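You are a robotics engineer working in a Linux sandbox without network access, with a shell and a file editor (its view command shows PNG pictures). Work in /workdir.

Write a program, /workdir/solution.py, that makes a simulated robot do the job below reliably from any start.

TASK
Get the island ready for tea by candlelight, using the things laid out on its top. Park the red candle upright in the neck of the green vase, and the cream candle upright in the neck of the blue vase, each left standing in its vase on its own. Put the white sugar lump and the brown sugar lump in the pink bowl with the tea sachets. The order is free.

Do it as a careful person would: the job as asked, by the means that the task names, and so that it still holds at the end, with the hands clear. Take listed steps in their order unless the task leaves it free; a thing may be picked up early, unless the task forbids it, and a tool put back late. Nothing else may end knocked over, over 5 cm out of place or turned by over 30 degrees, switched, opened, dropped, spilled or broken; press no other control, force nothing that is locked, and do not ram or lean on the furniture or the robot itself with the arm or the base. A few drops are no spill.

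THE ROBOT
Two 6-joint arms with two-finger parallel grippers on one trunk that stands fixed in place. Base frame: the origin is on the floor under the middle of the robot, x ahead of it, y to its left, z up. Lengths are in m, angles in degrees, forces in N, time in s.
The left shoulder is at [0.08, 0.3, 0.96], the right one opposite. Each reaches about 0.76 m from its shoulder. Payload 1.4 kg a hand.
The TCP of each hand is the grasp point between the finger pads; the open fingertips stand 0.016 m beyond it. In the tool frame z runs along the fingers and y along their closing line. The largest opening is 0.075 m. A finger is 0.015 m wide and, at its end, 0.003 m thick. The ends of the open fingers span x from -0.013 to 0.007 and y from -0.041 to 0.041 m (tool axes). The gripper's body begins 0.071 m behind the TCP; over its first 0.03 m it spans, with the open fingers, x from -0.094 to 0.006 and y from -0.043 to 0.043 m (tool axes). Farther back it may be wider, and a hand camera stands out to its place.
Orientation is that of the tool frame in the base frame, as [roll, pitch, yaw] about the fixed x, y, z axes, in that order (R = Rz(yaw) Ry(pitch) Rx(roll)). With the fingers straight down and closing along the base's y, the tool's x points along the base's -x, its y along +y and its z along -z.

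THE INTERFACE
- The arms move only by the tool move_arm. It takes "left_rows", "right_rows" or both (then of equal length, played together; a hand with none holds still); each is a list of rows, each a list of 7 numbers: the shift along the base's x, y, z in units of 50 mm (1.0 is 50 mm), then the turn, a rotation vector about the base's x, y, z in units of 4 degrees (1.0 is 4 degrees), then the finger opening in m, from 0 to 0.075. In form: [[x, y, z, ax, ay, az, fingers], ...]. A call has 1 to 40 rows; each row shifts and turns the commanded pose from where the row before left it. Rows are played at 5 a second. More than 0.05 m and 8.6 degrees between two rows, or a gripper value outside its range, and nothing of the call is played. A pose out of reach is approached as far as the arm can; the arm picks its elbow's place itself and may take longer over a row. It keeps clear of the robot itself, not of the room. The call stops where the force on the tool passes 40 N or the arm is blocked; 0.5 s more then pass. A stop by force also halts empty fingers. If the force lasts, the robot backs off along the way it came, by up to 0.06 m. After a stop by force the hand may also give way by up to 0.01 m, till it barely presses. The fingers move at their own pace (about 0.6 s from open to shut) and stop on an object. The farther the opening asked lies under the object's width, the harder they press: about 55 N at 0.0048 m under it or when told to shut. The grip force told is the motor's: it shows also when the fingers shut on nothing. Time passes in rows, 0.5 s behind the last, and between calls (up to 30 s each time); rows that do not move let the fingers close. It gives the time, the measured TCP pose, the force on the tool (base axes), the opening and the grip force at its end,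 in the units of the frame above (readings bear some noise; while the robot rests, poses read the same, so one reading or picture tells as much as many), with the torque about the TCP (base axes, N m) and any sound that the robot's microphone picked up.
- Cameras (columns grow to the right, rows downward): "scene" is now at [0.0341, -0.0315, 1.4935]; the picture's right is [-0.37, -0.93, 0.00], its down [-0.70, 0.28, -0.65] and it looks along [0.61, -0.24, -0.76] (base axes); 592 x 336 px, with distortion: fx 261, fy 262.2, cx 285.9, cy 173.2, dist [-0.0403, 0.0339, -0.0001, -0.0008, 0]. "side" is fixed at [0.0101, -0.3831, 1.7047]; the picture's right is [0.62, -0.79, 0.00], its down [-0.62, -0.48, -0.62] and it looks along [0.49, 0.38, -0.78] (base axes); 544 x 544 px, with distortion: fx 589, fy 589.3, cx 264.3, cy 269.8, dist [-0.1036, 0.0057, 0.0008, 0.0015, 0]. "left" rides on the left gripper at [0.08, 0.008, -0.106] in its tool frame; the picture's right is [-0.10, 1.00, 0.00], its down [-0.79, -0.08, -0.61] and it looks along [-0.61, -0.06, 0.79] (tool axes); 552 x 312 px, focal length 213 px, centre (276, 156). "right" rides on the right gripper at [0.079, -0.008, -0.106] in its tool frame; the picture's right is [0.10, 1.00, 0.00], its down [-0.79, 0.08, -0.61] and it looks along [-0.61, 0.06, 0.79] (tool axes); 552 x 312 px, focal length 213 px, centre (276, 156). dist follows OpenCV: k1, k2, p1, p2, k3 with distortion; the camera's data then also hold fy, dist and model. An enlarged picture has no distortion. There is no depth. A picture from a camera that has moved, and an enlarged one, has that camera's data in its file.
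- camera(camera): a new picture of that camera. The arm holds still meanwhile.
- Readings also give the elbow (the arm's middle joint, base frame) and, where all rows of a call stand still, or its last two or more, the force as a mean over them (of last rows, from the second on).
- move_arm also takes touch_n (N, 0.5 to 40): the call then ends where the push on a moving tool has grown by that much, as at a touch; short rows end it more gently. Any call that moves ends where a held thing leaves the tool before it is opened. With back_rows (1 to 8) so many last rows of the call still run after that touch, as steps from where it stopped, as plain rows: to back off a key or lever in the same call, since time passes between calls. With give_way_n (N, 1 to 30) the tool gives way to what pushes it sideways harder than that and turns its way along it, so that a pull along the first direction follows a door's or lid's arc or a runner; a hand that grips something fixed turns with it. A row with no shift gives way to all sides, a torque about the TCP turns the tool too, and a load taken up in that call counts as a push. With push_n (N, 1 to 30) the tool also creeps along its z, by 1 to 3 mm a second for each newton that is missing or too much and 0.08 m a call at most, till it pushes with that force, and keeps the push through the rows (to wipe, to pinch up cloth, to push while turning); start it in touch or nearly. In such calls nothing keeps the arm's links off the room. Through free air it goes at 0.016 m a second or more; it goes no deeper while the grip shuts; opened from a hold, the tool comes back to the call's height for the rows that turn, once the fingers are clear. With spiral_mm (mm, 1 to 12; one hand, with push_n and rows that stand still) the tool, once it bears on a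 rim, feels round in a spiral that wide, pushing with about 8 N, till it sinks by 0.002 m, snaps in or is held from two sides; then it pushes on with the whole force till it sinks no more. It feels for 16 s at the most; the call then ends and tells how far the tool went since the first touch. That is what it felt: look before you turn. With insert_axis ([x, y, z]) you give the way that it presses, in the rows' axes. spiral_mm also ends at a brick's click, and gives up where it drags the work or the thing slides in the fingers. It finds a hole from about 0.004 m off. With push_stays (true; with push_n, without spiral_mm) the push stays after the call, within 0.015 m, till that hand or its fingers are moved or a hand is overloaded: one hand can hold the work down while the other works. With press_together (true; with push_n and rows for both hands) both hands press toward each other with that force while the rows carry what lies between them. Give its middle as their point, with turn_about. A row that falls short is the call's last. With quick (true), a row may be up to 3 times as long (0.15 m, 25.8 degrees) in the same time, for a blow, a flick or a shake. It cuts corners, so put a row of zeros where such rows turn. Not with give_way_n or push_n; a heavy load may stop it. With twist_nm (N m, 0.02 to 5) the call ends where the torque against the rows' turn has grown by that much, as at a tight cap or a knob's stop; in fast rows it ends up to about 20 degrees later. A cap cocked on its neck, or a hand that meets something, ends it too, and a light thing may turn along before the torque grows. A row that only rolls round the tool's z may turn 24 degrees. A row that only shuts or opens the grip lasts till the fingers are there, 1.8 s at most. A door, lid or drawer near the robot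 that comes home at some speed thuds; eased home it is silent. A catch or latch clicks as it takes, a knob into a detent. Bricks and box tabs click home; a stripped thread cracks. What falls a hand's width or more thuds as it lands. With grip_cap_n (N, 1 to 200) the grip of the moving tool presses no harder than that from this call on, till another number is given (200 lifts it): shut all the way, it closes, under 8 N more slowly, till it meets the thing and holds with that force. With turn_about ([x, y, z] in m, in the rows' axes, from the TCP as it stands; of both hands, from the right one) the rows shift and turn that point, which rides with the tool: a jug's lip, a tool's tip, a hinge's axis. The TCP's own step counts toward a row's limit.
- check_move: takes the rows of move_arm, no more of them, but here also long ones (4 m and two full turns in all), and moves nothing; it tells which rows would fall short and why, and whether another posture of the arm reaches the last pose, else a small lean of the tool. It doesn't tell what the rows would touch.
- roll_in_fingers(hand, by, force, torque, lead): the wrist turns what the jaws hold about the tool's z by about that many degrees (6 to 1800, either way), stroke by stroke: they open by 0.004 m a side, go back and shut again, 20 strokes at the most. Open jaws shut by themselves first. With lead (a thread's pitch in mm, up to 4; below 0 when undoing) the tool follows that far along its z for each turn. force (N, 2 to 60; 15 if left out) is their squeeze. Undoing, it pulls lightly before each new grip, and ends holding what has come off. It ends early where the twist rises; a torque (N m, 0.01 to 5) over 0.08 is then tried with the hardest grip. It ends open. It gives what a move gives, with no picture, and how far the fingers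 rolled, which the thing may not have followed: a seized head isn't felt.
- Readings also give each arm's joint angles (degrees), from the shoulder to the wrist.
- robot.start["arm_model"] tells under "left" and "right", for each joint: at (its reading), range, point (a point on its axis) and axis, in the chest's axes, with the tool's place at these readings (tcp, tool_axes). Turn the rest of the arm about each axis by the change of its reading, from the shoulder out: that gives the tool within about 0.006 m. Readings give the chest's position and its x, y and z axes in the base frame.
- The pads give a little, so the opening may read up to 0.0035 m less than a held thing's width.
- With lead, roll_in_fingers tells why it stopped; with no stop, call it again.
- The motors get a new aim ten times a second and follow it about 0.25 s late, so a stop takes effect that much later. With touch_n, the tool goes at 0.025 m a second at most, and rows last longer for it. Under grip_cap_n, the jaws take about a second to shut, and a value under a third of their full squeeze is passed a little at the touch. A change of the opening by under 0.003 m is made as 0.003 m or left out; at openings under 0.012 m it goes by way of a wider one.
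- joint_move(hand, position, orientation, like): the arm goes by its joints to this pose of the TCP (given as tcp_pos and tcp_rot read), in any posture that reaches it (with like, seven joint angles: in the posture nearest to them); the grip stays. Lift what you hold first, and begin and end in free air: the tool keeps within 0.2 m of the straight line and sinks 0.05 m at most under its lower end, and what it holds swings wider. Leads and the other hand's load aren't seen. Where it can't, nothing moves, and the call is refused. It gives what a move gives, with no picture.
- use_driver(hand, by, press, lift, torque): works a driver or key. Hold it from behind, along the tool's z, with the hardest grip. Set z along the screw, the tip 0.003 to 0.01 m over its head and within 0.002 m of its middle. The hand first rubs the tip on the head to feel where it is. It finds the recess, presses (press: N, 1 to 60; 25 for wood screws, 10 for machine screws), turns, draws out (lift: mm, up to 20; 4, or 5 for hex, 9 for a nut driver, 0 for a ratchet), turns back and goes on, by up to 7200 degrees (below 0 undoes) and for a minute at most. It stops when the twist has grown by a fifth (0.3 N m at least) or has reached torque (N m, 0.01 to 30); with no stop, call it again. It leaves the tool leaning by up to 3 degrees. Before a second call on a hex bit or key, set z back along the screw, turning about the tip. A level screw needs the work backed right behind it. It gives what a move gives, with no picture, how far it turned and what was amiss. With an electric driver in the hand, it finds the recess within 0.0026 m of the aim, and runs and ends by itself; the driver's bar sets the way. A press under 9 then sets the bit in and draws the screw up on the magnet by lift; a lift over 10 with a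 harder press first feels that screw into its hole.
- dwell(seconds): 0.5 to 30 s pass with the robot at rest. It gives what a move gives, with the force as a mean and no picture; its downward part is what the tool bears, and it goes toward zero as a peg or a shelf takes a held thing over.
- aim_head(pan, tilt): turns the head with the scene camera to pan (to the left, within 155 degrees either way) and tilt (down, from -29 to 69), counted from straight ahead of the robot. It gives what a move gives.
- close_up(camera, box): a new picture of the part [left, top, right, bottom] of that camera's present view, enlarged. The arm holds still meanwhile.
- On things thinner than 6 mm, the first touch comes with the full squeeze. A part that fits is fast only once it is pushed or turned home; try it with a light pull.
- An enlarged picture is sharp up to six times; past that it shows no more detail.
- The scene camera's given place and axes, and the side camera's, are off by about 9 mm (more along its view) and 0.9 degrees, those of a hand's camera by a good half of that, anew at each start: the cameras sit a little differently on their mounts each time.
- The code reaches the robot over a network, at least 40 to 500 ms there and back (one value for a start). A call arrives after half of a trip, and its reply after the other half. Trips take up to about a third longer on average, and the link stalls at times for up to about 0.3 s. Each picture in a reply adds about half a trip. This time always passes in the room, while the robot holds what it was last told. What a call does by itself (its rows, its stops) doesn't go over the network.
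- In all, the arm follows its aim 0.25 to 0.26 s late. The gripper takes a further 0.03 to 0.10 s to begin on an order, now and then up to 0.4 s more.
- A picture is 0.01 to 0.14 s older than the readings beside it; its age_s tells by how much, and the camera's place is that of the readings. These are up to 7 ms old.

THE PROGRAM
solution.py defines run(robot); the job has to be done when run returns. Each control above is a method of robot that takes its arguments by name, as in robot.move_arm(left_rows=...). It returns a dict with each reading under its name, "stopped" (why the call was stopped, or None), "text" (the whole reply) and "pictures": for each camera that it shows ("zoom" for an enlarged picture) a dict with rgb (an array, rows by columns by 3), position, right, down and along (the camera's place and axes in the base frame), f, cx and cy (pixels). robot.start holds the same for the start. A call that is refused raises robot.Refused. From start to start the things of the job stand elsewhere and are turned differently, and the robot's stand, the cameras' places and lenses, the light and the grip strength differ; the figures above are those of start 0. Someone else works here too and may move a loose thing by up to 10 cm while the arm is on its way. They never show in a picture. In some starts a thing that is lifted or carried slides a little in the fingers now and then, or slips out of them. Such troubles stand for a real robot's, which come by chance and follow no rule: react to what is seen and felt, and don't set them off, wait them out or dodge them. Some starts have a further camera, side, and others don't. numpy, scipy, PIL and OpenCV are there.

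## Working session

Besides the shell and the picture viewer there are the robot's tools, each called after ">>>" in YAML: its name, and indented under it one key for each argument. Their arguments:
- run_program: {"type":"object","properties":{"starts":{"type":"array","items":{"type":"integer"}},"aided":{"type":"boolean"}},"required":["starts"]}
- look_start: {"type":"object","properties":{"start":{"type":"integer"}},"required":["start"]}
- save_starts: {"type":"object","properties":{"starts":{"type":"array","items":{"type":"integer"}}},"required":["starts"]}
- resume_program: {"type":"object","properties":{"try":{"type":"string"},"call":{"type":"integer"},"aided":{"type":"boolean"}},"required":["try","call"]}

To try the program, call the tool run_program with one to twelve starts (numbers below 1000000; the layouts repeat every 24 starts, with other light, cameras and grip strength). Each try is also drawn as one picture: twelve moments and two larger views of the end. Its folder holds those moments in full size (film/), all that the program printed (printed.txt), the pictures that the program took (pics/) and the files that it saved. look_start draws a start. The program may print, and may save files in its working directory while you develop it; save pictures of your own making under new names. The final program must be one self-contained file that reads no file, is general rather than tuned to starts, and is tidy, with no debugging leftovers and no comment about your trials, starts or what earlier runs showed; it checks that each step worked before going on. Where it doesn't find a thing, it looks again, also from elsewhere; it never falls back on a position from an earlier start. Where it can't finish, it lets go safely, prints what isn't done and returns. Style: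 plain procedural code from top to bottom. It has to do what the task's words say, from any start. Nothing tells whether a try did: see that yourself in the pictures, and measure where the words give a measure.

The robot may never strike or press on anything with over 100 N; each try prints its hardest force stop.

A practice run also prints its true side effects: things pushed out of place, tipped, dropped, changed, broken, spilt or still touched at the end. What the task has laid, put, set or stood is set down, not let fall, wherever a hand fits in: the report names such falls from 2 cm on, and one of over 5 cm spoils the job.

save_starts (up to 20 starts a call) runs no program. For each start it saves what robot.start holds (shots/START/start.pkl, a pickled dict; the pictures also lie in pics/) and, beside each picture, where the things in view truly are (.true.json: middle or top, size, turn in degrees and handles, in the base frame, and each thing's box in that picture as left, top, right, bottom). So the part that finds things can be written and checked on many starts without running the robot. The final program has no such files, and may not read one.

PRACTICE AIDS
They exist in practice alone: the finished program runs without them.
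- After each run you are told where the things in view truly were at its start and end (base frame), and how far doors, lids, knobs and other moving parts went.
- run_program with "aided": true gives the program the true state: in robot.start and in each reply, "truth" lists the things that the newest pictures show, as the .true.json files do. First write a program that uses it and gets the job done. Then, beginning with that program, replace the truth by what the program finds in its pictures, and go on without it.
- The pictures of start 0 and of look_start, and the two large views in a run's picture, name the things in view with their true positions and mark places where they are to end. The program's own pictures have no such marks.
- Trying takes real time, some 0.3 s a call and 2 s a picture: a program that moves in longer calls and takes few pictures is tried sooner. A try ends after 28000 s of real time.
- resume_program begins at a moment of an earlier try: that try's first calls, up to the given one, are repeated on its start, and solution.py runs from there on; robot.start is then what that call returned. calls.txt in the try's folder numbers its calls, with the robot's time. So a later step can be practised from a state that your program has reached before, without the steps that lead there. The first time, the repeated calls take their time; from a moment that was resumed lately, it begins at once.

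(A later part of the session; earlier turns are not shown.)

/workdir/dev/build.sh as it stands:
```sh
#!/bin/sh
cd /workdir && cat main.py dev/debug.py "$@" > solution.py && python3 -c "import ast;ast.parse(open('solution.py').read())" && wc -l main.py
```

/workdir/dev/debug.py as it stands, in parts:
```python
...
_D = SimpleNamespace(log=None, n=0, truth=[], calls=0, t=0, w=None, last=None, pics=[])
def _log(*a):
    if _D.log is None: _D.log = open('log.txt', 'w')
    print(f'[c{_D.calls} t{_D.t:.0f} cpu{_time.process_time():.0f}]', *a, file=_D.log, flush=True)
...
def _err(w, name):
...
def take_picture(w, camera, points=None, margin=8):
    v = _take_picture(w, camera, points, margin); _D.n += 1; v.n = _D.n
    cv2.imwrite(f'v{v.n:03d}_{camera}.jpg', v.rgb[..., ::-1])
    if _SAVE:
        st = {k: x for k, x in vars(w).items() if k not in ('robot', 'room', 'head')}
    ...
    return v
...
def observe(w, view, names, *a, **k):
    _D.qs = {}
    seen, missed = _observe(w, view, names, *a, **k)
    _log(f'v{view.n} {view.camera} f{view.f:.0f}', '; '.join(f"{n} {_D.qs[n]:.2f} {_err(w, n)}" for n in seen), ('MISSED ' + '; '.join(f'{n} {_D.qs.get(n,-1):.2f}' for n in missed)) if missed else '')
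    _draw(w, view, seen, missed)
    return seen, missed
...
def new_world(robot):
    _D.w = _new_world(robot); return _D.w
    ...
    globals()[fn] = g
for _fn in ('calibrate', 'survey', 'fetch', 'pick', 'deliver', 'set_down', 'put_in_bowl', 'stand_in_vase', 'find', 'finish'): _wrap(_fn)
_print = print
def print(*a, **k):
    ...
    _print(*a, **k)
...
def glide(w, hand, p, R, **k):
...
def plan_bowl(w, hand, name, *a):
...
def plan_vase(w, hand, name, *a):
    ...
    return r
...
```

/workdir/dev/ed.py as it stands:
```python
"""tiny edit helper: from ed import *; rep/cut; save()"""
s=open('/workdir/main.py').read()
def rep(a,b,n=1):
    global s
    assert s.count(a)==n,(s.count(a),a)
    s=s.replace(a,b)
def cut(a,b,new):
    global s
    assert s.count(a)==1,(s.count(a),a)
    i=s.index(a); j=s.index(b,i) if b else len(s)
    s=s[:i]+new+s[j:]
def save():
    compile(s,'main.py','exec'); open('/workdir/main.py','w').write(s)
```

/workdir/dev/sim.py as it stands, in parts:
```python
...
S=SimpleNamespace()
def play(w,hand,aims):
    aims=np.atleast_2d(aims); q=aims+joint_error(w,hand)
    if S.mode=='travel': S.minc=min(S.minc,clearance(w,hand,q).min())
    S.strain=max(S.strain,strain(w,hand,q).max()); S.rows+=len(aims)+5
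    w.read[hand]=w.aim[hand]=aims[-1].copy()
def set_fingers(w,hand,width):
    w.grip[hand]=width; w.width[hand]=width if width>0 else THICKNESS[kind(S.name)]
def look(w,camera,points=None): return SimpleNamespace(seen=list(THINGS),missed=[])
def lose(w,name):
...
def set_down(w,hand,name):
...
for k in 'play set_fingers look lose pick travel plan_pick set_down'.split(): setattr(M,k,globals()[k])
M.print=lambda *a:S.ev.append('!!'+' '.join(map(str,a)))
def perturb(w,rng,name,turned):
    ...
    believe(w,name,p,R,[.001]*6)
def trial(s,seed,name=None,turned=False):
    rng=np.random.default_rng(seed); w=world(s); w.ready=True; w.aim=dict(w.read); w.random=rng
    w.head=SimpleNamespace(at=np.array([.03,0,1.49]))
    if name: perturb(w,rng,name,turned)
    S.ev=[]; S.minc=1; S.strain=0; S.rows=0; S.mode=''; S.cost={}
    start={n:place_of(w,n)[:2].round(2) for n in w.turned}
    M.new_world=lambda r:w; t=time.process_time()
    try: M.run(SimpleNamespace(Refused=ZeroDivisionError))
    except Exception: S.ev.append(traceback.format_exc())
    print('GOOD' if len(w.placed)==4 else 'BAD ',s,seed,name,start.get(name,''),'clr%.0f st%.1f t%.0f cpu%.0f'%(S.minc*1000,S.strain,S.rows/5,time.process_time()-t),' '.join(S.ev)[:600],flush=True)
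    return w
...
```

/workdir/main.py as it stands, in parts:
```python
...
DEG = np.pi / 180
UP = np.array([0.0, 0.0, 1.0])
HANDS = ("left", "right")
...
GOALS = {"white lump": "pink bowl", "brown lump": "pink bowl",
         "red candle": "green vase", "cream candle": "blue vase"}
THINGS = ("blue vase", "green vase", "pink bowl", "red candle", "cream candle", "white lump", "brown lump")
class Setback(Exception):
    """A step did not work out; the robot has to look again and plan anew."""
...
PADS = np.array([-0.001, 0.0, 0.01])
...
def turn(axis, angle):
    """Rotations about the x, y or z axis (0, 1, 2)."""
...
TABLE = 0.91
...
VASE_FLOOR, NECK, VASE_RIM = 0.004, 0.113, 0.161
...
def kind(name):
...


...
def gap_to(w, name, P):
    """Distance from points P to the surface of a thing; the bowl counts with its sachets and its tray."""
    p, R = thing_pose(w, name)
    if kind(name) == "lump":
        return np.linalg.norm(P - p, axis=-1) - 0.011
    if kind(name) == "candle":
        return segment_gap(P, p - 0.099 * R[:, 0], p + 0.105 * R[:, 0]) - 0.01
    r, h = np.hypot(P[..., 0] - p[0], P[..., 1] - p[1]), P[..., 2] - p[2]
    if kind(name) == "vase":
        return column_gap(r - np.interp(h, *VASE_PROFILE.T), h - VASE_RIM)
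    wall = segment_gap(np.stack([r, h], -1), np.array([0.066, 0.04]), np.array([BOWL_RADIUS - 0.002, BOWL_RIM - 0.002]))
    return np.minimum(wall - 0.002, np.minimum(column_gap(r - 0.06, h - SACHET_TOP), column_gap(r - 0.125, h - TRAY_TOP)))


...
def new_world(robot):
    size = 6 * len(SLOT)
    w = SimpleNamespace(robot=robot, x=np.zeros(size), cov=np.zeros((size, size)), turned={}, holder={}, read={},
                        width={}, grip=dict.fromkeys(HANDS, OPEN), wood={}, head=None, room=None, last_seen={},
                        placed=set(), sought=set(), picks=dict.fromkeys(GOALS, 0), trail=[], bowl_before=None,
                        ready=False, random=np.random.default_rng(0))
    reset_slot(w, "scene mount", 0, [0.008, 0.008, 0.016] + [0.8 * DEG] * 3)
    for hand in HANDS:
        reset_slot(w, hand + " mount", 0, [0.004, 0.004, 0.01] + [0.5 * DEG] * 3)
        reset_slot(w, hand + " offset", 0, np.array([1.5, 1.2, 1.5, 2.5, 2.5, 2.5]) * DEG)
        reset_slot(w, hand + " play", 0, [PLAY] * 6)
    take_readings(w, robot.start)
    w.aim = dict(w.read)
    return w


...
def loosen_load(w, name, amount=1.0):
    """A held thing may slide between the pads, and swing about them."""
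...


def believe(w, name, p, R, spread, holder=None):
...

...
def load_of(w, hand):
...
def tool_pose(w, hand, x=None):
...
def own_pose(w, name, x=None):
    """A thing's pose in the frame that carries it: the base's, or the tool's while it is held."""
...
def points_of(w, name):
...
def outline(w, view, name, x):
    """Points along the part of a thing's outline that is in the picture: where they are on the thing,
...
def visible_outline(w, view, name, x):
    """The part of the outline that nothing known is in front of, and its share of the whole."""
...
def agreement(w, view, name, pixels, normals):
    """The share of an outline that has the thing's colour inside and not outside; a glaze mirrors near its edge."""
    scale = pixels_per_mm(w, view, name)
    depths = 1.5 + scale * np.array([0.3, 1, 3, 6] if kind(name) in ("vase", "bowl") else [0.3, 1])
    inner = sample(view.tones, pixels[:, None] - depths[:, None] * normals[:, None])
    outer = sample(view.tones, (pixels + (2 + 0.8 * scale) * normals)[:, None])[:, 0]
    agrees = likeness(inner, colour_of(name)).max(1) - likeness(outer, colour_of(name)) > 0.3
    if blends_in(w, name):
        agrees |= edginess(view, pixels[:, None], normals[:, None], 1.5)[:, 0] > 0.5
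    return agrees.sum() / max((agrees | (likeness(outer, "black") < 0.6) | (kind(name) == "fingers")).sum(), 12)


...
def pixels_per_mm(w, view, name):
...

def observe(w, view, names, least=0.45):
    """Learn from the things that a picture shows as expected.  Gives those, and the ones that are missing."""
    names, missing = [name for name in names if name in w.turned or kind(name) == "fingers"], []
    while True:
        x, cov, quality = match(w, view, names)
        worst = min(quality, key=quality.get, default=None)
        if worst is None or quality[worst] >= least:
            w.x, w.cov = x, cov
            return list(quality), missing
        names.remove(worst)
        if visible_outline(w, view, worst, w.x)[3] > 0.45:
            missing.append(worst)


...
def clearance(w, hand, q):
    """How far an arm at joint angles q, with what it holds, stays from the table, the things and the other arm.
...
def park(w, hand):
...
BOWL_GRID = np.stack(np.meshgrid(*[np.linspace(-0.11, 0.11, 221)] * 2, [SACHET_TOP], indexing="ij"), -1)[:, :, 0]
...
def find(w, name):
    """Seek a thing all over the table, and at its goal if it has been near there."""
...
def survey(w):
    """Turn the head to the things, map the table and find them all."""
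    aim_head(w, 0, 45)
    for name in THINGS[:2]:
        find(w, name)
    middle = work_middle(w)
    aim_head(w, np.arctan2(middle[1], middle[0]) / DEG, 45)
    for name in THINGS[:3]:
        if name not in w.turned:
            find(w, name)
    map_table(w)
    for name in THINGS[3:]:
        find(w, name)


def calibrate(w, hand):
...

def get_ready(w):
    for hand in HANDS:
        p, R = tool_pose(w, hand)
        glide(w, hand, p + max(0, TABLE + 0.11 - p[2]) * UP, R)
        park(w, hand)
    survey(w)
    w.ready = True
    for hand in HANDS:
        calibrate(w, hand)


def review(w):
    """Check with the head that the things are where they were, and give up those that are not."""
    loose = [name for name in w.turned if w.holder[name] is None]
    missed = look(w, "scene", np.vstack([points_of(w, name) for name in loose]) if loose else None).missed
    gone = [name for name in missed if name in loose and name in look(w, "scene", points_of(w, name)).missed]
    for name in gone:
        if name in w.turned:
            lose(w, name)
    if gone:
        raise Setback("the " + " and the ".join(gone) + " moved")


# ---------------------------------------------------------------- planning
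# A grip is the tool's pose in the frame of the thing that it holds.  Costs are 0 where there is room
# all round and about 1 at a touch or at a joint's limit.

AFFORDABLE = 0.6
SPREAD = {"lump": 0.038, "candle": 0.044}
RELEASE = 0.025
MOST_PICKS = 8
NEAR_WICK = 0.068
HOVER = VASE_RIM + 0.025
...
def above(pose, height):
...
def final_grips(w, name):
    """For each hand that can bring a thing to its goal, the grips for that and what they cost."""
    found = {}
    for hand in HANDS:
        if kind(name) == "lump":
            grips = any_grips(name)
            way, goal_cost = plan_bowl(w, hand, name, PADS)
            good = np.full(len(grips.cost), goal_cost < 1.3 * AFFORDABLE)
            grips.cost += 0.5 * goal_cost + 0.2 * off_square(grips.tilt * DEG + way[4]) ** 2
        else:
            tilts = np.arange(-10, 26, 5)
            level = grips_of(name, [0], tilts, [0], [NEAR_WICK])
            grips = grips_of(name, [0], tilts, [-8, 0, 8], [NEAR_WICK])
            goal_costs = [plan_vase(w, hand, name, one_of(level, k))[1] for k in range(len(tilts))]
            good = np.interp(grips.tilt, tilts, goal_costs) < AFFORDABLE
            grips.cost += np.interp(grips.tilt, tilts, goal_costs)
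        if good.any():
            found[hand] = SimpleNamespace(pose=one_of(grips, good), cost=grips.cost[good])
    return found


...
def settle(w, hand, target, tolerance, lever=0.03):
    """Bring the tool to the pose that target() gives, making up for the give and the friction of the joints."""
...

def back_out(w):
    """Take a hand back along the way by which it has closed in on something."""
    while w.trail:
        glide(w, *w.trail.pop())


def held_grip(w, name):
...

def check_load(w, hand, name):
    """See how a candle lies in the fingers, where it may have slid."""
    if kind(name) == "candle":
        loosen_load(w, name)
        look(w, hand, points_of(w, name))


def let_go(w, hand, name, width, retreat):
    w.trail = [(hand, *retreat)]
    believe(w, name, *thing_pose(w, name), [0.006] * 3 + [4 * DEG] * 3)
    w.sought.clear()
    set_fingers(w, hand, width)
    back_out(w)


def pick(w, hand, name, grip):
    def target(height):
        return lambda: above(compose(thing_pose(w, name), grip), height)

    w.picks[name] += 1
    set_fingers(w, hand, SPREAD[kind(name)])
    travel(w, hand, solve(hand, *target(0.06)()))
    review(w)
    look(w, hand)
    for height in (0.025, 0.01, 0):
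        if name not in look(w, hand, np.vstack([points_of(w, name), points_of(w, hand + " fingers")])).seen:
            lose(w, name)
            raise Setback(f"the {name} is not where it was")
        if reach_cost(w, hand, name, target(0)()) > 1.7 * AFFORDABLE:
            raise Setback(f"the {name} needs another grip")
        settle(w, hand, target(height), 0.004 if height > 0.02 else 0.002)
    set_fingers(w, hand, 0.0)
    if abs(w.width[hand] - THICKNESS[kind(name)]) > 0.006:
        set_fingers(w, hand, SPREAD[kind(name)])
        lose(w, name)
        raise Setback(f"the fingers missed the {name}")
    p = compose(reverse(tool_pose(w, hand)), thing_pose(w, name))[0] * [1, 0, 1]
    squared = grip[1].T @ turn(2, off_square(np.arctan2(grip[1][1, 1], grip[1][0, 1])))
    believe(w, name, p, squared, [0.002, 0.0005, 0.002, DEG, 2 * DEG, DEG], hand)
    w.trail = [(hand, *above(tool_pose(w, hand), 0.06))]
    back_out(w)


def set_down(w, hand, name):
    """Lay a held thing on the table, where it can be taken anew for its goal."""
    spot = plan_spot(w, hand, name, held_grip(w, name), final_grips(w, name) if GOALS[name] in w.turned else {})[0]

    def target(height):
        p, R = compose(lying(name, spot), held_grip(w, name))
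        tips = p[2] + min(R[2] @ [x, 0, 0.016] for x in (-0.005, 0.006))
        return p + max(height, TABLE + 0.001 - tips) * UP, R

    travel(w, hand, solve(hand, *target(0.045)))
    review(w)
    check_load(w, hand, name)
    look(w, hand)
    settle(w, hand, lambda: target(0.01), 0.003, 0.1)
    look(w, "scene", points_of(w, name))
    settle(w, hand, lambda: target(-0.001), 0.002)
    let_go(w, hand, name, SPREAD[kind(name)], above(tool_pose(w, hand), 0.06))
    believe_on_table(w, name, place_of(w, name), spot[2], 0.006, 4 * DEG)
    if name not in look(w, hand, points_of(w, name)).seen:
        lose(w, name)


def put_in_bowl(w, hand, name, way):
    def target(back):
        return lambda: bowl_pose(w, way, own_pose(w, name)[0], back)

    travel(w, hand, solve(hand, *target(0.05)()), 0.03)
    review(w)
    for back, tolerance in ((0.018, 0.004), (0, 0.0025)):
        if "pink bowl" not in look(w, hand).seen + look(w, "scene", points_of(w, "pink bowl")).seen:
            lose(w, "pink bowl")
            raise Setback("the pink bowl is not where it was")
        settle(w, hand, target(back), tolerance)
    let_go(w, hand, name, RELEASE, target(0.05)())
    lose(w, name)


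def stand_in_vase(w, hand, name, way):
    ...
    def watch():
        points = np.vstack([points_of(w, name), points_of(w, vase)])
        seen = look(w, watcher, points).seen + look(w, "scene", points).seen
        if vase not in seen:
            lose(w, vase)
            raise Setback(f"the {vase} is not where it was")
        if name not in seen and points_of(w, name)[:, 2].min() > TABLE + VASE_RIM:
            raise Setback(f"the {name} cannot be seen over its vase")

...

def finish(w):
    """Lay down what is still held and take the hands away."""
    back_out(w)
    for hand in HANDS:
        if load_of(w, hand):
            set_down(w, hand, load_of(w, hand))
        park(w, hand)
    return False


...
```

```bash
cd /workdir/dev; python3 - <<'E'
from ed import *
cut('''def check_load(''','''def let_go''','''def check_load(w, hand, name, watchers, changes):
    """See how a candle lies in the fingers, beginning from each of some changes: a swing and a slide."""
    views = [take_picture(w, camera, points_of(w, name), 25) for camera in (hand, *watchers)]
    (p, R), x, cov, fits = own_pose(w, name), w.x, w.cov, []
    for swing, slide in [(0, 0)] + changes:
        w.x, w.cov = x.copy(), cov.copy()
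        believe(w, name, PADS + turn(1, swing) @ (p + slide * R[:, 0] - PADS), turn(1, swing) @ R, [0.0005] * 6, hand)
        loosen_load(w, name)
        for view in views:
            observe(w, view, [name])
        fit = sum(agreement(w, view, name, *visible_outline(w, view, name, w.x)[1:3]) for view in views)
        fits.append((fit - 0.5 * abs(swing) - 0.15 * bool(slide), w.x, w.cov, w.turned[name]))
    w.x, w.cov, w.turned[name] = max(fits, key=lambda fit: fit[0])[1:]


''')
rep('''    scale = pixels_per_mm(w, view, name)
    depths''','''    if not len(pixels):
        return 0.0
    scale = pixels_per_mm(w, view, name)
    depths''')
rep('''MOST_PICKS = 8
''','''SWINGS = [(angle * DEG, 0) for angle in (-16, -8, 8, 16)]
SLIDES = [(0, shift) for shift in (-0.075, -0.05, -0.025, 0.025, 0.05, 0.075)]
MOST_PICKS, MOST_DELIVERIES = 8, 4
''')
rep('''    review(w)
    check_load(w, hand, name)
    look(w, hand)
    settle(w, hand, lambda: target(0.01)''','''    review(w)
    if kind(name) == "candle":
        check_load(w, hand, name, ["scene"], SWINGS)
    look(w, hand)
    settle(w, hand, lambda: target(0.01)''')
rep('''    w.trail = [(hand, *above(tool_pose(w, hand), 0.06))]
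    back_out(w)
''','''    w.trail, w.deliveries = [(hand, *above(tool_pose(w, hand), 0.06))], 0
    back_out(w)
    if kind(name) == "candle":
        check_load(w, hand, name, ["scene"], SLIDES)
''')
rep('''    check_load(w, hand, name)
    for height in (VASE_RIM''','''    check_load(w, hand, name, [watcher, "scene"], SWINGS)
    way, cost = plan_vase(w, hand, name, held_grip(w, name))
    if cost > 1.4 * AFFORDABLE:
        raise Setback(f"the {name} has slid in the fingers")
    for height in (VASE_RIM''')
rep('''    check_load(w, hand, name)
    if GOALS[name] in w.turned:''','''    w.deliveries += 1
    if GOALS[name] in w.turned and w.deliveries <= MOST_DELIVERIES:''')
cut('''        if kind(name) == "lump":
            way, cost = plan_bowl(w, hand, name, own''','''    set_down(w, hand, name)


def fetch''','''        if kind(name) == "lump":
            way, cost = plan_bowl(w, hand, name, own_pose(w, name)[0])
        else:
            way, cost = plan_vase(w, hand, name, held_grip(w, name))
        if cost < 1.4 * AFFORDABLE:
            return (put_in_bowl if kind(name) == "lump" else stand_in_vase)(w, hand, name, way)
''')
rep('goal_cost < 1.3 * AFFORDABLE','goal_cost < 1.2 * AFFORDABLE')
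rep('''                        ready=False, random''','''                        deliveries=0, random''')
# observe keeps the qualities
rep('''def observe(w, view, names, least=0.45):
    """Learn from the things that a picture shows as expected.  Gives those, and the ones that are missing."""''',
'''def observe(w, view, names, least=0.45):
    """Learn from the things that a picture shows as expected.  Gives those with their fit, and the missing ones."""''')
rep('return list(quality), missing','return quality, missing')
rep('''seen = look(w, watcher, points).seen + look(w, "scene", points).seen''','''seen = look(w, watcher, points).seen | look(w, "scene", points).seen''')
rep('''look(w, hand).seen + look(w, "scene", points_of(w, "pink bowl")).seen''','''look(w, hand).seen | look(w, "scene", points_of(w, "pink bowl")).seen''')
cut('''def get_ready(w):''','''# ---------------------------------------------------------------- planning''','''def review(w):
    """Check with the head that the things are where they were, and give up those that are not.
    A candle that has been shifted along itself still fits most of its outline."""
    def amiss(name, view):
        lies = kind(name) == "candle" and name not in w.placed
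        return name in view.missed or lies and view.seen.get(name, 1) < 0.75

    loose = [name for name in w.turned if w.holder[name] is None]
    view = look(w, "scene", np.vstack([points_of(w, name) for name in loose]) if loose else None)
    gone = [name for name in loose if amiss(name, view) and amiss(name, look(w, "scene", points_of(w, name)))]
    for name in gone:
        if name in w.turned:
            lose(w, name)
    if gone:
        raise Setback("the " + " and the ".join(gone) + " moved")


''')
rep('''    """Turn the head to the things, map the table and find them all."""
''','''    """Take the hands away, turn the head to the things, map the table and find them all."""
    for hand in HANDS:
        p, R = tool_pose(w, hand)
        glide(w, hand, p + max(0, TABLE + 0.11 - p[2]) * UP, R)
        park(w, hand)
''')
rep('''    for name in THINGS[3:]:
        find(w, name)
''','''    for name in THINGS[3:]:
        find(w, name)
    w.sought.clear()
''')
rep('''    back_out(w)
    if not w.ready:
        get_ready(w)
''','')
cut('''def finish(w):''',None,'''def clear_hand(w, hand):
    """Lay down what a hand still holds and take it away."""
    if load_of(w, hand):
        set_down(w, hand, load_of(w, hand))
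    park(w, hand)


def persist(w, most, step, *details):
    """Repeat a step while it meets with a setback or tells that there is more to do, but not for ever."""
    for _ in range(most):
        try:
            back_out(w)
            if not step(w, *details):
                return
        except (Setback, w.robot.Refused) as setback:
            print("setback:", setback)


def run(robot):
    w = new_world(robot)
    persist(w, 4, survey)
    for hand in HANDS:
        persist(w, 3, calibrate, hand)
    persist(w, 60, advance)
    for hand in HANDS:
        persist(w, 5, clear_hand, hand)
    for name, goal in GOALS.items():
        if name not in w.placed:
            print(f"not done: the {name} has not been seen in the {goal}")
''')
save()
E
python3 - <<'E'
s=open('sim.py').read()
s=s.replace("seen=list(THINGS),missed=[]","seen=dict.fromkeys(THINGS,1),missed=[]")
s=s.replace("M.print=","M.survey=M.calibrate=M.check_load=lambda *a:None\nM.print=")
s=s.replace("w.ready=True;","w.robot.Refused=ZeroDivisionError; w.bowl_before=sachet(s);")
s=s.replace("def trial(",'''def sachet(s):
    a=np.radians(46+(45 if s%24 in (19,21) else 0)); c=turn(2,a-np.radians(46))@[.01,.002,0]; l=(BOWL_GRID-c)@turn(2,a)
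    return np.where(((abs(l[...,0])<.036)&(abs(l[...,1])<.033))[...,None],[1.,0,0],[0.,0,0])
def trial(''')
s=s.replace("if S.mode=='travel': S.minc=min(S.minc,clearance(w,hand,q).min())","if S.mode=='travel':\n        c=clearance(w,hand,q); S.minc=min(S.minc,c.min())\n        if c.min()<.005: S.ev.append('[clr %d at %d/%d ends %d %d]'%(c.min()*1000,c.argmin(),len(c),c[0]*1000,c[-1]*1000))")
open('sim.py','w').write(s)
s=open('debug.py').read()
s=s.replace("'find', 'finish')","'find', 'clear_hand')")
s=s.replace("""    _log(f'v{view.n} {view.camera} f{view.f:.0f}', '; '""","""    if _D.quiet: return seen, missed
    _log(f'v{view.n} {view.camera} f{view.f:.0f}', '; '""")
s+='''_check_load = check_load
def check_load(w, hand, name, *a):
    p0, R0 = own_pose(w, name); _D.quiet = True; _check_load(w, hand, name, *a); _D.quiet = False; p, R = own_pose(w, name)
    _log(f'check_load v{_D.n}', name, p0 * 1000, '->', p * 1000, 'turn', np.degrees(Rotation.from_matrix(R @ R0.T).as_rotvec()), _err(w, name))
'''
open('debug.py','w').write(s)
E
pkill -f sim.py; (python3 sim.py plain 0 2 22 > /tmp/s1.txt 2>&1 &  (python3 sim.py 105 106; python3 sim.py 109 110; python3 sim.py 111 112) > /tmp/s2.txt 2>&1; wait); cat /tmp/s1.txt /tmp/s2.txt
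```

```text
GOOD 0 0 None  clr20 st0.0 t279 cpu30 | wL-r0.02/0.18 OK(-8,5,75) | bL-r0.00/0.11 OK(2,-21,75) | rC-r0.00/0.55 >(0.42,-0.35) | rC-r0.04/0.10 OK | cC-r0.01/0.57 >(0.41,-0.21) | cC-r0.04/0.10 OK
GOOD 2 0 None  clr20 st0.0 t273 cpu23 | wL-l0.02/0.09 OK(-39,13,78) | bL-l0.00/0.10 OK(-13,0,78) | rC-l0.00/0.58 >(0.47,0.12) | rC-l0.06/0.13 OK | cC-l0.00/0.58 >(0.47,0.17) | cC-l0.06/0.13 OK
GOOD 22 0 None  clr20 st0.0 t274 cpu31 | wL-r0.01/0.21 OK(-10,3,79) | bL-r0.02/0.06 OK(-29,-20,74) | rC-r0.00/0.57 >(0.41,-0.21) | rC-r0.04/0.10 OK | cC-r0.01/0.61 >(0.41,-0.19) | cC-r0.05/0.11 OK
GOOD 6 105 cream candle [0.51 0.  ] clr-10 st0.0 t280 cpu31 | wL-r0.01/0.16 OK(-8,4,76) | bL-r0.02/0.24 OK(5,-21,76) | rC-r0.00/0.55 >(0.41,-0.22) | rC-r0.04/0.10 OK | cC-l0.01/0.76 [clr -10 at 0/13 ends -10 35] >(0.50,-0.11) | cC-r0.07/0.15 OK
GOOD 13 109 cream candle [0.57 0.36] clr-20 st0.0 t269 cpu23 | wL-l0.00/0.12 OK(-16,7,81) | bL-l0.00/0.12 OK(-41,-9,78) | rC-l0.00/0.58 >(0.48,0.18) | rC-l0.06/0.13 OK | cC-l0.00/0.79 [clr -19 at 0/24 ends -19 37] >(0.51,0.27) | cC-l0.08/0.14 OK
GOOD 11 111 blue vase [0.57 0.08] clr20 st0.0 t279 cpu29 | wL-r0.06/0.45 OK(-7,5,74) | bL-r0.03/0.35 OK(5,-20,79) | rC-r0.00/0.55 >(0.40,-0.36) | rC-r0.04/0.10 OK | cC-r0.01/0.59 >(0.41,-0.21) | cC-r0.05/0.12 OK
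```

```bash
cd /workdir && wc -l main.py && sed -n 1,420p main.py
```

```text
1500 main.py
"""Stand two candles in their vases and put two sugar lumps in the tea bowl.

The things are found by colour and their known outlines are fitted to the pictures.  The same fits
calibrate the cameras and the arms' joints, so that all motion is planned on true poses.  A thing
that no hand can take straight to its goal is first laid down where one can.
"""
from types import SimpleNamespace

import cv2
import numpy as np
from scipy.spatial.transform import Rotation

DEG = np.pi / 180
UP = np.array([0.0, 0.0, 1.0])
HANDS = ("left", "right")
OTHER = {"left": "right", "right": "left"}
SIDE = {"left": 1, "right": -1}
GOALS = {"white lump": "pink bowl", "brown lump": "pink bowl",
         "red candle": "green vase", "cream candle": "blue vase"}
THINGS = ("blue vase", "green vase", "pink bowl", "red candle", "cream candle", "white lump", "brown lump")


class Setback(Exception):
    """A step did not work out; the robot has to look again and plan anew."""


# ---------------------------------------------------------------- the arms

UPPER_ARM, FOREARM, ELBOW_BEND, WRIST = 0.264, 0.2522, 13.76 * DEG, 0.0738
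KNUCKLE_TO_TCP = np.array([0.0436, 0.0, 0.1666])
LOWEST = np.array([-140, -88, 17, -88, -84, -118]) * DEG
HIGHEST = np.array([140, 118, 175, 88, 84, 118]) * DEG
PARKED = {hand: np.array([70 * SIDE[hand], -15, 75, 75, 0, 0]) * DEG for hand in HANDS}
OPEN = 0.075
PADS = np.array([-0.001, 0.0, 0.01])
LENS = {hand: np.array([0.0794, 0.0078 * SIDE[hand], -0.1068]) for hand in HANDS}


def unit(v):
    return v / np.linalg.norm(v, axis=-1, keepdims=True)


def apply(R, v):
    return (R @ np.asarray(v)[..., None])[..., 0]


def inverse(R):
    return np.swapaxes(R, -1, -2)


def compose(outer, inner):
    """Poses are pairs of a place and a rotation."""
    return outer[0] + apply(outer[1], inner[0]), outer[1] @ inner[1]


def reverse(pose):
    return -apply(inverse(pose[1]), pose[0]), inverse(pose[1])


def turn(axis, angle):
    """Rotations about the x, y or z axis (0, 1, 2)."""
    angle = np.asarray(angle, float)
    R = np.zeros(angle.shape + (3, 3))
    i, j = (axis + 1) % 3, (axis + 2) % 3
    R[..., axis, axis] = 1
    R[..., i, i] = R[..., j, j] = np.cos(angle)
    R[..., j, i], R[..., i, j] = np.sin(angle), -np.sin(angle)
    return R


def spin(rotvec):
    return Rotation.from_rotvec(np.reshape(rotvec, (-1, 3))).as_matrix().reshape(np.shape(rotvec) + (3,))


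def frame(z, x):
    """The rotation whose z axis is z and whose x axis is as near to x as can be."""
    z, x = np.broadcast_arrays(unit(z), x)
    y = unit(np.cross(z, x))
    return np.stack([np.cross(y, z), y, z], -1)


def heading(angle):
    return turn(2, angle)[..., 0]


LENS_AXES = {hand: frame(np.array([-0.6087, -0.06 * SIDE[hand], 0.7911]), np.array([-0.098 * SIDE[hand], 0.9952, 0]))
             for hand in HANDS}


def shoulder(hand):
    return np.array([0.06, 0.3 * SIDE[hand], 0.96])


def chain(hand, q):
    """Forward kinematics: where the joints and the tool are for joint angles q."""
    plane = turn(2, q[..., 0])
    root = shoulder(hand) + 0.02 * plane[..., 0]
    elbow = root + UPPER_ARM * (plane @ turn(1, q[..., 1]))[..., 2]
    wrist = elbow + FOREARM * (plane @ turn(1, q[..., 1] + q[..., 2] - ELBOW_BEND))[..., 2]
    link = plane @ turn(1, q[..., 1:4].sum(-1))
    knuckle = wrist + WRIST * link[..., 2]
    R = link @ turn(0, q[..., 4]) @ turn(2, q[..., 5])
    return SimpleNamespace(root=root, elbow=elbow, wrist=wrist, knuckle=knuckle, link=link,
                           forearm=plane @ turn(1, q[..., 1] + q[..., 2]), p=knuckle + R @ KNUCKLE_TO_TCP, R=R)


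def solve(hand, p, R):
    """Inverse kinematics.  A pose too far away gives an overstretched elbow, which lies outside LOWEST."""
    knuckle = p - R @ KNUCKLE_TO_TCP - shoulder(hand)
    swing = np.arctan2(knuckle[..., 1], knuckle[..., 0])
    local = turn(2, -swing) @ R
    pitch = np.arctan2(local[..., 0, 2], local[..., 2, 2])
    out = np.hypot(knuckle[..., 0], knuckle[..., 1]) - 0.02 - WRIST * np.sin(pitch)
    high = knuckle[..., 2] - WRIST * np.cos(pitch)
    cosine = (out ** 2 + high ** 2 - UPPER_ARM ** 2 - FOREARM ** 2) / (2 * UPPER_ARM * FOREARM)
    bend = np.arccos(np.clip(cosine, -1, 1)) - np.clip(cosine - 1, 0, 2)
    lift = np.arctan2(out, high) - np.arctan2(FOREARM * np.sin(bend), UPPER_ARM + FOREARM * np.cos(bend))
    wrist = (pitch - lift - bend - ELBOW_BEND + np.pi) % (2 * np.pi) - np.pi
    return np.stack([swing, lift, bend + ELBOW_BEND, wrist, -np.arcsin(np.clip(local[..., 1, 2], -1, 1)),
                     np.arctan2(local[..., 1, 0], local[..., 1, 1])], -1)


def finger_balls():
    """Balls (x, y, z, radius) that fill the finger on the tool's +y side, y counted from its pad."""
    balls = []
    for z, back, thick in [(0.0145, -0.006, 0.003), (0.005, -0.013, 0.004), (-0.006, -0.022, 0.006),
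                           (-0.018, -0.031, 0.009), (-0.031, -0.044, 0.013), (-0.044, -0.061, 0.018),
                           (-0.058, -0.094, 0.022)]:
        front, r = 0.007 - 0.04 * z, thick / 2
        balls += [(x, r, z, r) for x in np.linspace(back + r, front - r, 2 + int((front - back) / 0.028))]
    return np.array(balls)


FINGER = finger_balls()
PALM = np.array([(x, y, -0.079, 0.017) for x in (-0.08, -0.044, -0.008) for y in (-0.032, 0, 0.032)]
                + [(-0.0436, 0, z, 0.032) for z in (-0.105, -0.14)] + [(-0.08, 0, -0.1, 0.018)]
                + [(x, 0, -0.117, 0.01) for x in (0.0, 0.02, 0.04, 0.06)])


def arm_balls(hand, q, width):
    """Balls that cover the hand and the forearm, fingers first: centres (..., n, 3) and radii (n)."""
    arm = chain(hand, q)
    finger = FINGER + [0, width / 2, 0, 0]
    tool = np.vstack([finger, finger * [1, -1, 1, 1], PALM, [0.088, 0.009 * SIDE[hand], -0.117, 0.02]])
    link = np.array([(0, 0, 0, 0.04), (-0.06, 0, 0, 0.038), (-0.045, 0, -0.045, 0.036), (0, 0, -WRIST, 0.044)])
    forearm = np.array([(0, 0, -back, 0.04) for back in (0.05, 0.1, 0.15, 0.2)] + [(0.04, 0, -0.245, 0.065)])
    parts = [(arm.p, arm.R, tool), (arm.knuckle, arm.link, link), (arm.wrist, arm.forearm, forearm)]
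    return (np.concatenate([p[..., None, :] + balls[:, :3] @ inverse(R) for p, R, balls in parts], -2),
            np.concatenate([balls[:, 3] for _, _, balls in parts]))


# ---------------------------------------------------------------- the things

TABLE = 0.91
VASE_PROFILE = np.array([(0, 0.03), (0.0485, 0.045), (0.113, 0.0227), (0.161, 0.0296)])
VASE_FLOOR, NECK, VASE_RIM = 0.004, 0.113, 0.161
BOWL_RADIUS, BOWL_RIM, SACHET_TOP, TRAY_TOP = 0.084, 0.0725, 0.054, 0.016
CANDLE_FOOT, CANDLE_TAPER, CANDLE_TIP = -0.1065, 0.077, 0.108
THICKNESS = {"candle": 0.02, "lump": 0.016}
RESTING = {"vase": 0.0, "bowl": 0.0, "candle": 0.01, "lump": 0.007}


def lathe(profile):
    """Points on a body of revolution about z, from its (height, radius) pairs."""
    ring = heading(np.linspace(0, 2 * np.pi, 48, endpoint=False))
    return np.concatenate([radius * ring + height * UP for height, radius in profile])


# Each shape is a list of convex pieces.  A candle's x axis runs from its foot to its wick.
SHAPES = {"vase": [lathe(VASE_PROFILE[:3]), lathe(VASE_PROFILE[2:])],
          "bowl": [lathe([(0.039, 0.067), (BOWL_RIM, BOWL_RADIUS)])],
          "candle": [lathe([(CANDLE_FOOT, 0.01), (CANDLE_TAPER, 0.01), (CANDLE_TIP, 0.005)])[:, [2, 0, 1]]],
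          "lump": [np.array([(x, y, z) for x in (-0.0076, 0.0076) for y in (-0.0076, 0.0076) for z in (-0.0068, 0.0068)])]}
LOAD_BALLS = {"candle": np.array([(x, 0, 0, 0.011) for x in np.linspace(-0.1, 0.105, 11)]),
              "lump": np.array([(0, 0, 0, 0.01)])}
FINGERTIP = np.array([(x, y, z) for z, back, front, thick in [(0.016, -0.005, 0.006, 0.0024), (-0.012, -0.026, 0.007, 0.0066)]
                      for x in (back, front) for y in (0, thick)])


def kind(name):
    return name.split()[1]


def shape_of(w, name):
    if kind(name) == "fingers":
        tip = FINGERTIP + [0, w.width[name.split()[0]] / 2, 0]
        return [tip, tip * [1, -1, 1]]
    return SHAPES[kind(name)]


def segment_gap(P, a, b):
    along = np.clip((P - a) @ (b - a) / ((b - a) @ (b - a)), 0, 1)
    return np.linalg.norm(P - a - along[..., None] * (b - a), axis=-1)


def column_gap(beside, above):
    return np.hypot(np.maximum(beside, 0), np.maximum(above, 0)) + np.minimum(np.maximum(beside, above), 0)


def gap_to(w, name, P):
    """Distance from points P to the surface of a thing; the bowl counts with its sachets and its tray."""
    p, R = thing_pose(w, name)
    if kind(name) == "lump":
        return np.linalg.norm(P - p, axis=-1) - 0.011
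    if kind(name) == "candle":
        return segment_gap(P, p - 0.099 * R[:, 0], p + 0.105 * R[:, 0]) - 0.01
    r, h = np.hypot(P[..., 0] - p[0], P[..., 1] - p[1]), P[..., 2] - p[2]
    if kind(name) == "vase":
        return column_gap(r - np.interp(h, *VASE_PROFILE.T), h - VASE_RIM)
    wall = segment_gap(np.stack([r, h], -1), np.array([0.066, 0.04]), np.array([BOWL_RADIUS - 0.002, BOWL_RIM - 0.002]))
    return np.minimum(wall - 0.002, np.minimum(column_gap(r - 0.06, h - SACHET_TOP), column_gap(r - 0.125, h - TRAY_TOP)))


# ---------------------------------------------------------------- what the robot believes
# One Gaussian holds it all, six numbers a slot: the errors of the cameras' mounts, the joints' fixed
# offsets and their play, and the pose of each thing (in the tool's frame while it is held).

SLOT = {name: slice(6 * k, 6 * k + 6) for k, name in enumerate(
    ["scene mount"] + [f"{hand} {part}" for hand in HANDS for part in ("mount", "offset", "play")] + list(THINGS))}
PLAY = 0.35 * DEG


def new_world(robot):
    size = 6 * len(SLOT)
    w = SimpleNamespace(robot=robot, x=np.zeros(size), cov=np.zeros((size, size)), turned={}, holder={}, read={},
                        width={}, grip=dict.fromkeys(HANDS, OPEN), wood={}, head=None, room=None, last_seen={},
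                        placed=set(), sought=set(), picks=dict.fromkeys(GOALS, 0), trail=[], bowl_before=None,
                        deliveries=0, random=np.random.default_rng(0))
    reset_slot(w, "scene mount", 0, [0.008, 0.008, 0.016] + [0.8 * DEG] * 3)
    for hand in HANDS:
        reset_slot(w, hand + " mount", 0, [0.004, 0.004, 0.01] + [0.5 * DEG] * 3)
        reset_slot(w, hand + " offset", 0, np.array([1.5, 1.2, 1.5, 2.5, 2.5, 2.5]) * DEG)
        reset_slot(w, hand + " play", 0, [PLAY] * 6)
    take_readings(w, robot.start)
    w.aim = dict(w.read)
    return w


def reset_slot(w, name, mean, spread):
    slot = SLOT[name]
    w.x[slot] = mean
    w.cov[slot, :] = w.cov[:, slot] = 0
    w.cov[slot, slot] = np.diag(np.square(spread))


def loosen(w, name, spread):
    w.cov[SLOT[name], SLOT[name]] += np.diag(np.square(spread))


def loosen_load(w, name, amount=1.0):
    """A held thing may slide between the pads, and swing about them."""
    swing = 6 * DEG * amount * np.r_[np.cross([0, 1, 0], own_pose(w, name)[0] - PADS), 0, 1, 0]
    w.cov[SLOT[name], SLOT[name]] += np.outer(swing, swing)
    loosen(w, name, amount * np.array([0.005, 0.0003, 0.003, 0.6 * DEG, 0, 0.6 * DEG]))


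def believe(w, name, p, R, spread, holder=None):
    reset_slot(w, name, np.r_[p, 0, 0, 0], spread)
    w.turned[name], w.holder[name] = R, holder


def believe_on_table(w, name, xy, yaw, spread, yaw_spread):
    turnable = kind(name) in THICKNESS
    believe(w, name, [xy[0], xy[1], TABLE + RESTING[kind(name)]], turn(2, yaw),
            [spread, spread, 0.0003, 0, 0, yaw_spread * turnable])


def forget(w, name):
    del w.turned[name], w.holder[name]
    w.placed.discard(name)


def lose(w, name):
    """Give up a thing's place, and that of what has been put in it."""
    for lost in [name] + [other for other in w.placed if GOALS[other] == name]:
        w.last_seen[lost] = place_of(w, lost)
        w.sought.discard(lost)
        forget(w, lost)


def set_joint_reading(w, hand, q):
    """Take a new joint reading; the farther the arm has moved, the less is known of its play and its load."""
    moved = np.linalg.norm(q - w.read.get(hand, q))
    slot, keep = SLOT[hand + " play"], np.exp(-moved / 0.6)
    w.x[slot] *= keep
    w.cov[slot, :] *= keep
    w.cov[:, slot] *= keep
    loosen(w, hand + " play", [PLAY * np.sqrt(1 - keep ** 2)] * 6)
    if load_of(w, hand):
        loosen_load(w, load_of(w, hand), 0.5 * np.sqrt(1 - keep))
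    w.read[hand] = q


def take_readings(w, reply):
    for hand in HANDS:
        R = Rotation.from_euler("xyz", reply[hand + "_tcp_rot"], degrees=True).as_matrix()
        set_joint_reading(w, hand, solve(hand, np.array(reply[hand + "_tcp_pos"]), R))
        w.width[hand] = reply[hand + "_gripper_width"]


def load_of(w, hand):
    return next((name for name, holder in w.holder.items() if holder == hand), None)


def joint_error(w, hand, x=None):
    x = w.x if x is None else x
    return x[..., SLOT[hand + " offset"]] + x[..., SLOT[hand + " play"]]


def joints(w, hand, x=None):
    return w.read[hand] + joint_error(w, hand, x)


def tool_pose(w, hand, x=None):
    arm = chain(hand, joints(w, hand, x))
    return arm.p, arm.R


def own_pose(w, name, x=None):
    """A thing's pose in the frame that carries it: the base's, or the tool's while it is held."""
    slot = (w.x if x is None else x)[..., SLOT[name]]
    return slot[..., :3].copy(), spin(slot[..., 3:]) @ w.turned[name]


def thing_pose(w, name, x=None):
    if kind(name) == "fingers":
        return tool_pose(w, name.split()[0], x)
    return compose(tool_pose(w, w.holder[name], x), own_pose(w, name, x)) if w.holder[name] else own_pose(w, name, x)


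def place_of(w, name):
    return thing_pose(w, name)[0]


def work_middle(w):
    places = [place_of(w, name) for name in w.turned if kind(name) == "vase"]
    return np.mean(places, 0) if places else np.array([0.55, 0, TABLE])


def points_of(w, name):
    p, R = thing_pose(w, name)
    return p + np.concatenate(shape_of(w, name)) @ R.T


def camera_pose(w, view, x=None):
    if view.camera == "scene":
        at, axes = view.at, view.axes
    else:
        arm = chain(view.camera, joints(w, view.camera, x))
        at, axes = arm.p + arm.R @ LENS[view.camera], arm.R @ LENS_AXES[view.camera]
    mount = (w.x if x is None else x)[..., SLOT[view.camera + " mount"]]
    return at + apply(axes, mount[..., :3]), axes @ spin(mount[..., 3:])


# ---------------------------------------------------------------- pictures

USUAL_WOOD = np.array([0.19, -0.07, 4.85])


def tones_of(rgb):
    """Log red/green, log blue/green and log brightness."""
    logs = np.log(cv2.GaussianBlur(rgb.astype(np.float32), (0, 0), 0.8) + 8)
    return np.stack([logs[..., 0] - logs[..., 1], logs[..., 2] - logs[..., 1], logs.mean(-1)], -1)


def ramp(value, zero, one):
    return np.clip((value - zero) / (one - zero), 0, 1)


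def likeness(tones, colour):
    """How much pixels look like a colour, from 0 to 1; their tones are counted from those of the table top."""
    a, b, light = tones[..., 0], tones[..., 1], tones[..., 2]
    if colour == "red":
        return ramp(a, 0.2, 0.45) * ramp(a + b, 0.1, 0.3)
    if colour == "blue":
        return ramp(a, -0.15, -0.3) * ramp(b - a, 0.45, 0.6) * ramp(b, 0.15, 0.26)
    if colour == "green":
        return ramp(a, -0.19, -0.27) * ramp(b + 0.5 * a, 0.06, -0.02)
    if colour == "pink":
        glaze = ramp(a + 2 * b, 0.06, 0.14) * ramp(b, 0, 0.06) * ramp(light, -0.7, -0.4) * ramp(a, -0.21, -0.15)
        return np.maximum(glaze, ramp(a, 0.45, 0.6))
    if colour == "brown":
        return ramp(b + 0.3 * a, -0.09, -0.19) * ramp(a, -0.05, 0.05)
    if colour == "wood":
        return ramp(a + b, -0.075, -0.02) * ramp(abs(a), 0.17, 0.11) * ramp(light, -1.1, -0.8)
    if colour == "black":
        return ramp(light, -0.55, -0.95) * ramp(a, 0.2, 0.05)
    return ramp(a, -0.04, -0.1) * ramp(a, -0.33, -0.26) * ramp(b, 0.26, 0.18) * ramp(light, -0.15, 0.25)


def colour_of(name):
    return "black" if kind(name) == "fingers" else name.split()[0]


def view_of(camera, picture):
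    return SimpleNamespace(camera=camera, at=np.array(picture["position"]), f=picture["f"],
                           axes=frame(np.array(picture["along"]), np.array(picture["right"])),
                           centre=np.array([picture["cx"], picture["cy"]]), size=np.array(picture["rgb"].shape[1::-1]))


def project(w, view, P, x=None):
    at, axes = camera_pose(w, view, x)
    local = (P - at[..., None, :]) @ axes
    return view.centre + view.f * local[..., :2] / np.maximum(local[..., 2:], 0.01)


def unproject(w, view, pixels, height):
    """Where the rays through some pixels meet a level plane; far away for rays that point upward."""
    at, axes = camera_pose(w, view)
    rays = np.concatenate([(pixels - view.centre) / view.f, np.ones(pixels.shape[:-1] + (1,))], -1) @ axes.T
    return at + rays * (height - at[2]) / np.minimum(rays[..., 2:], -1e-3)


def in_view(view, pixels, border=4):
    return ((pixels > border) & (pixels < view.size - 1 - border)).all(-1)


def sample(image, pixels):
    flat = pixels.reshape(len(pixels), -1, 2).astype(np.float32)
    values = cv2.remap(image, flat[..., 0], flat[..., 1], cv2.INTER_LINEAR, borderMode=cv2.BORDER_REPLICATE)
```

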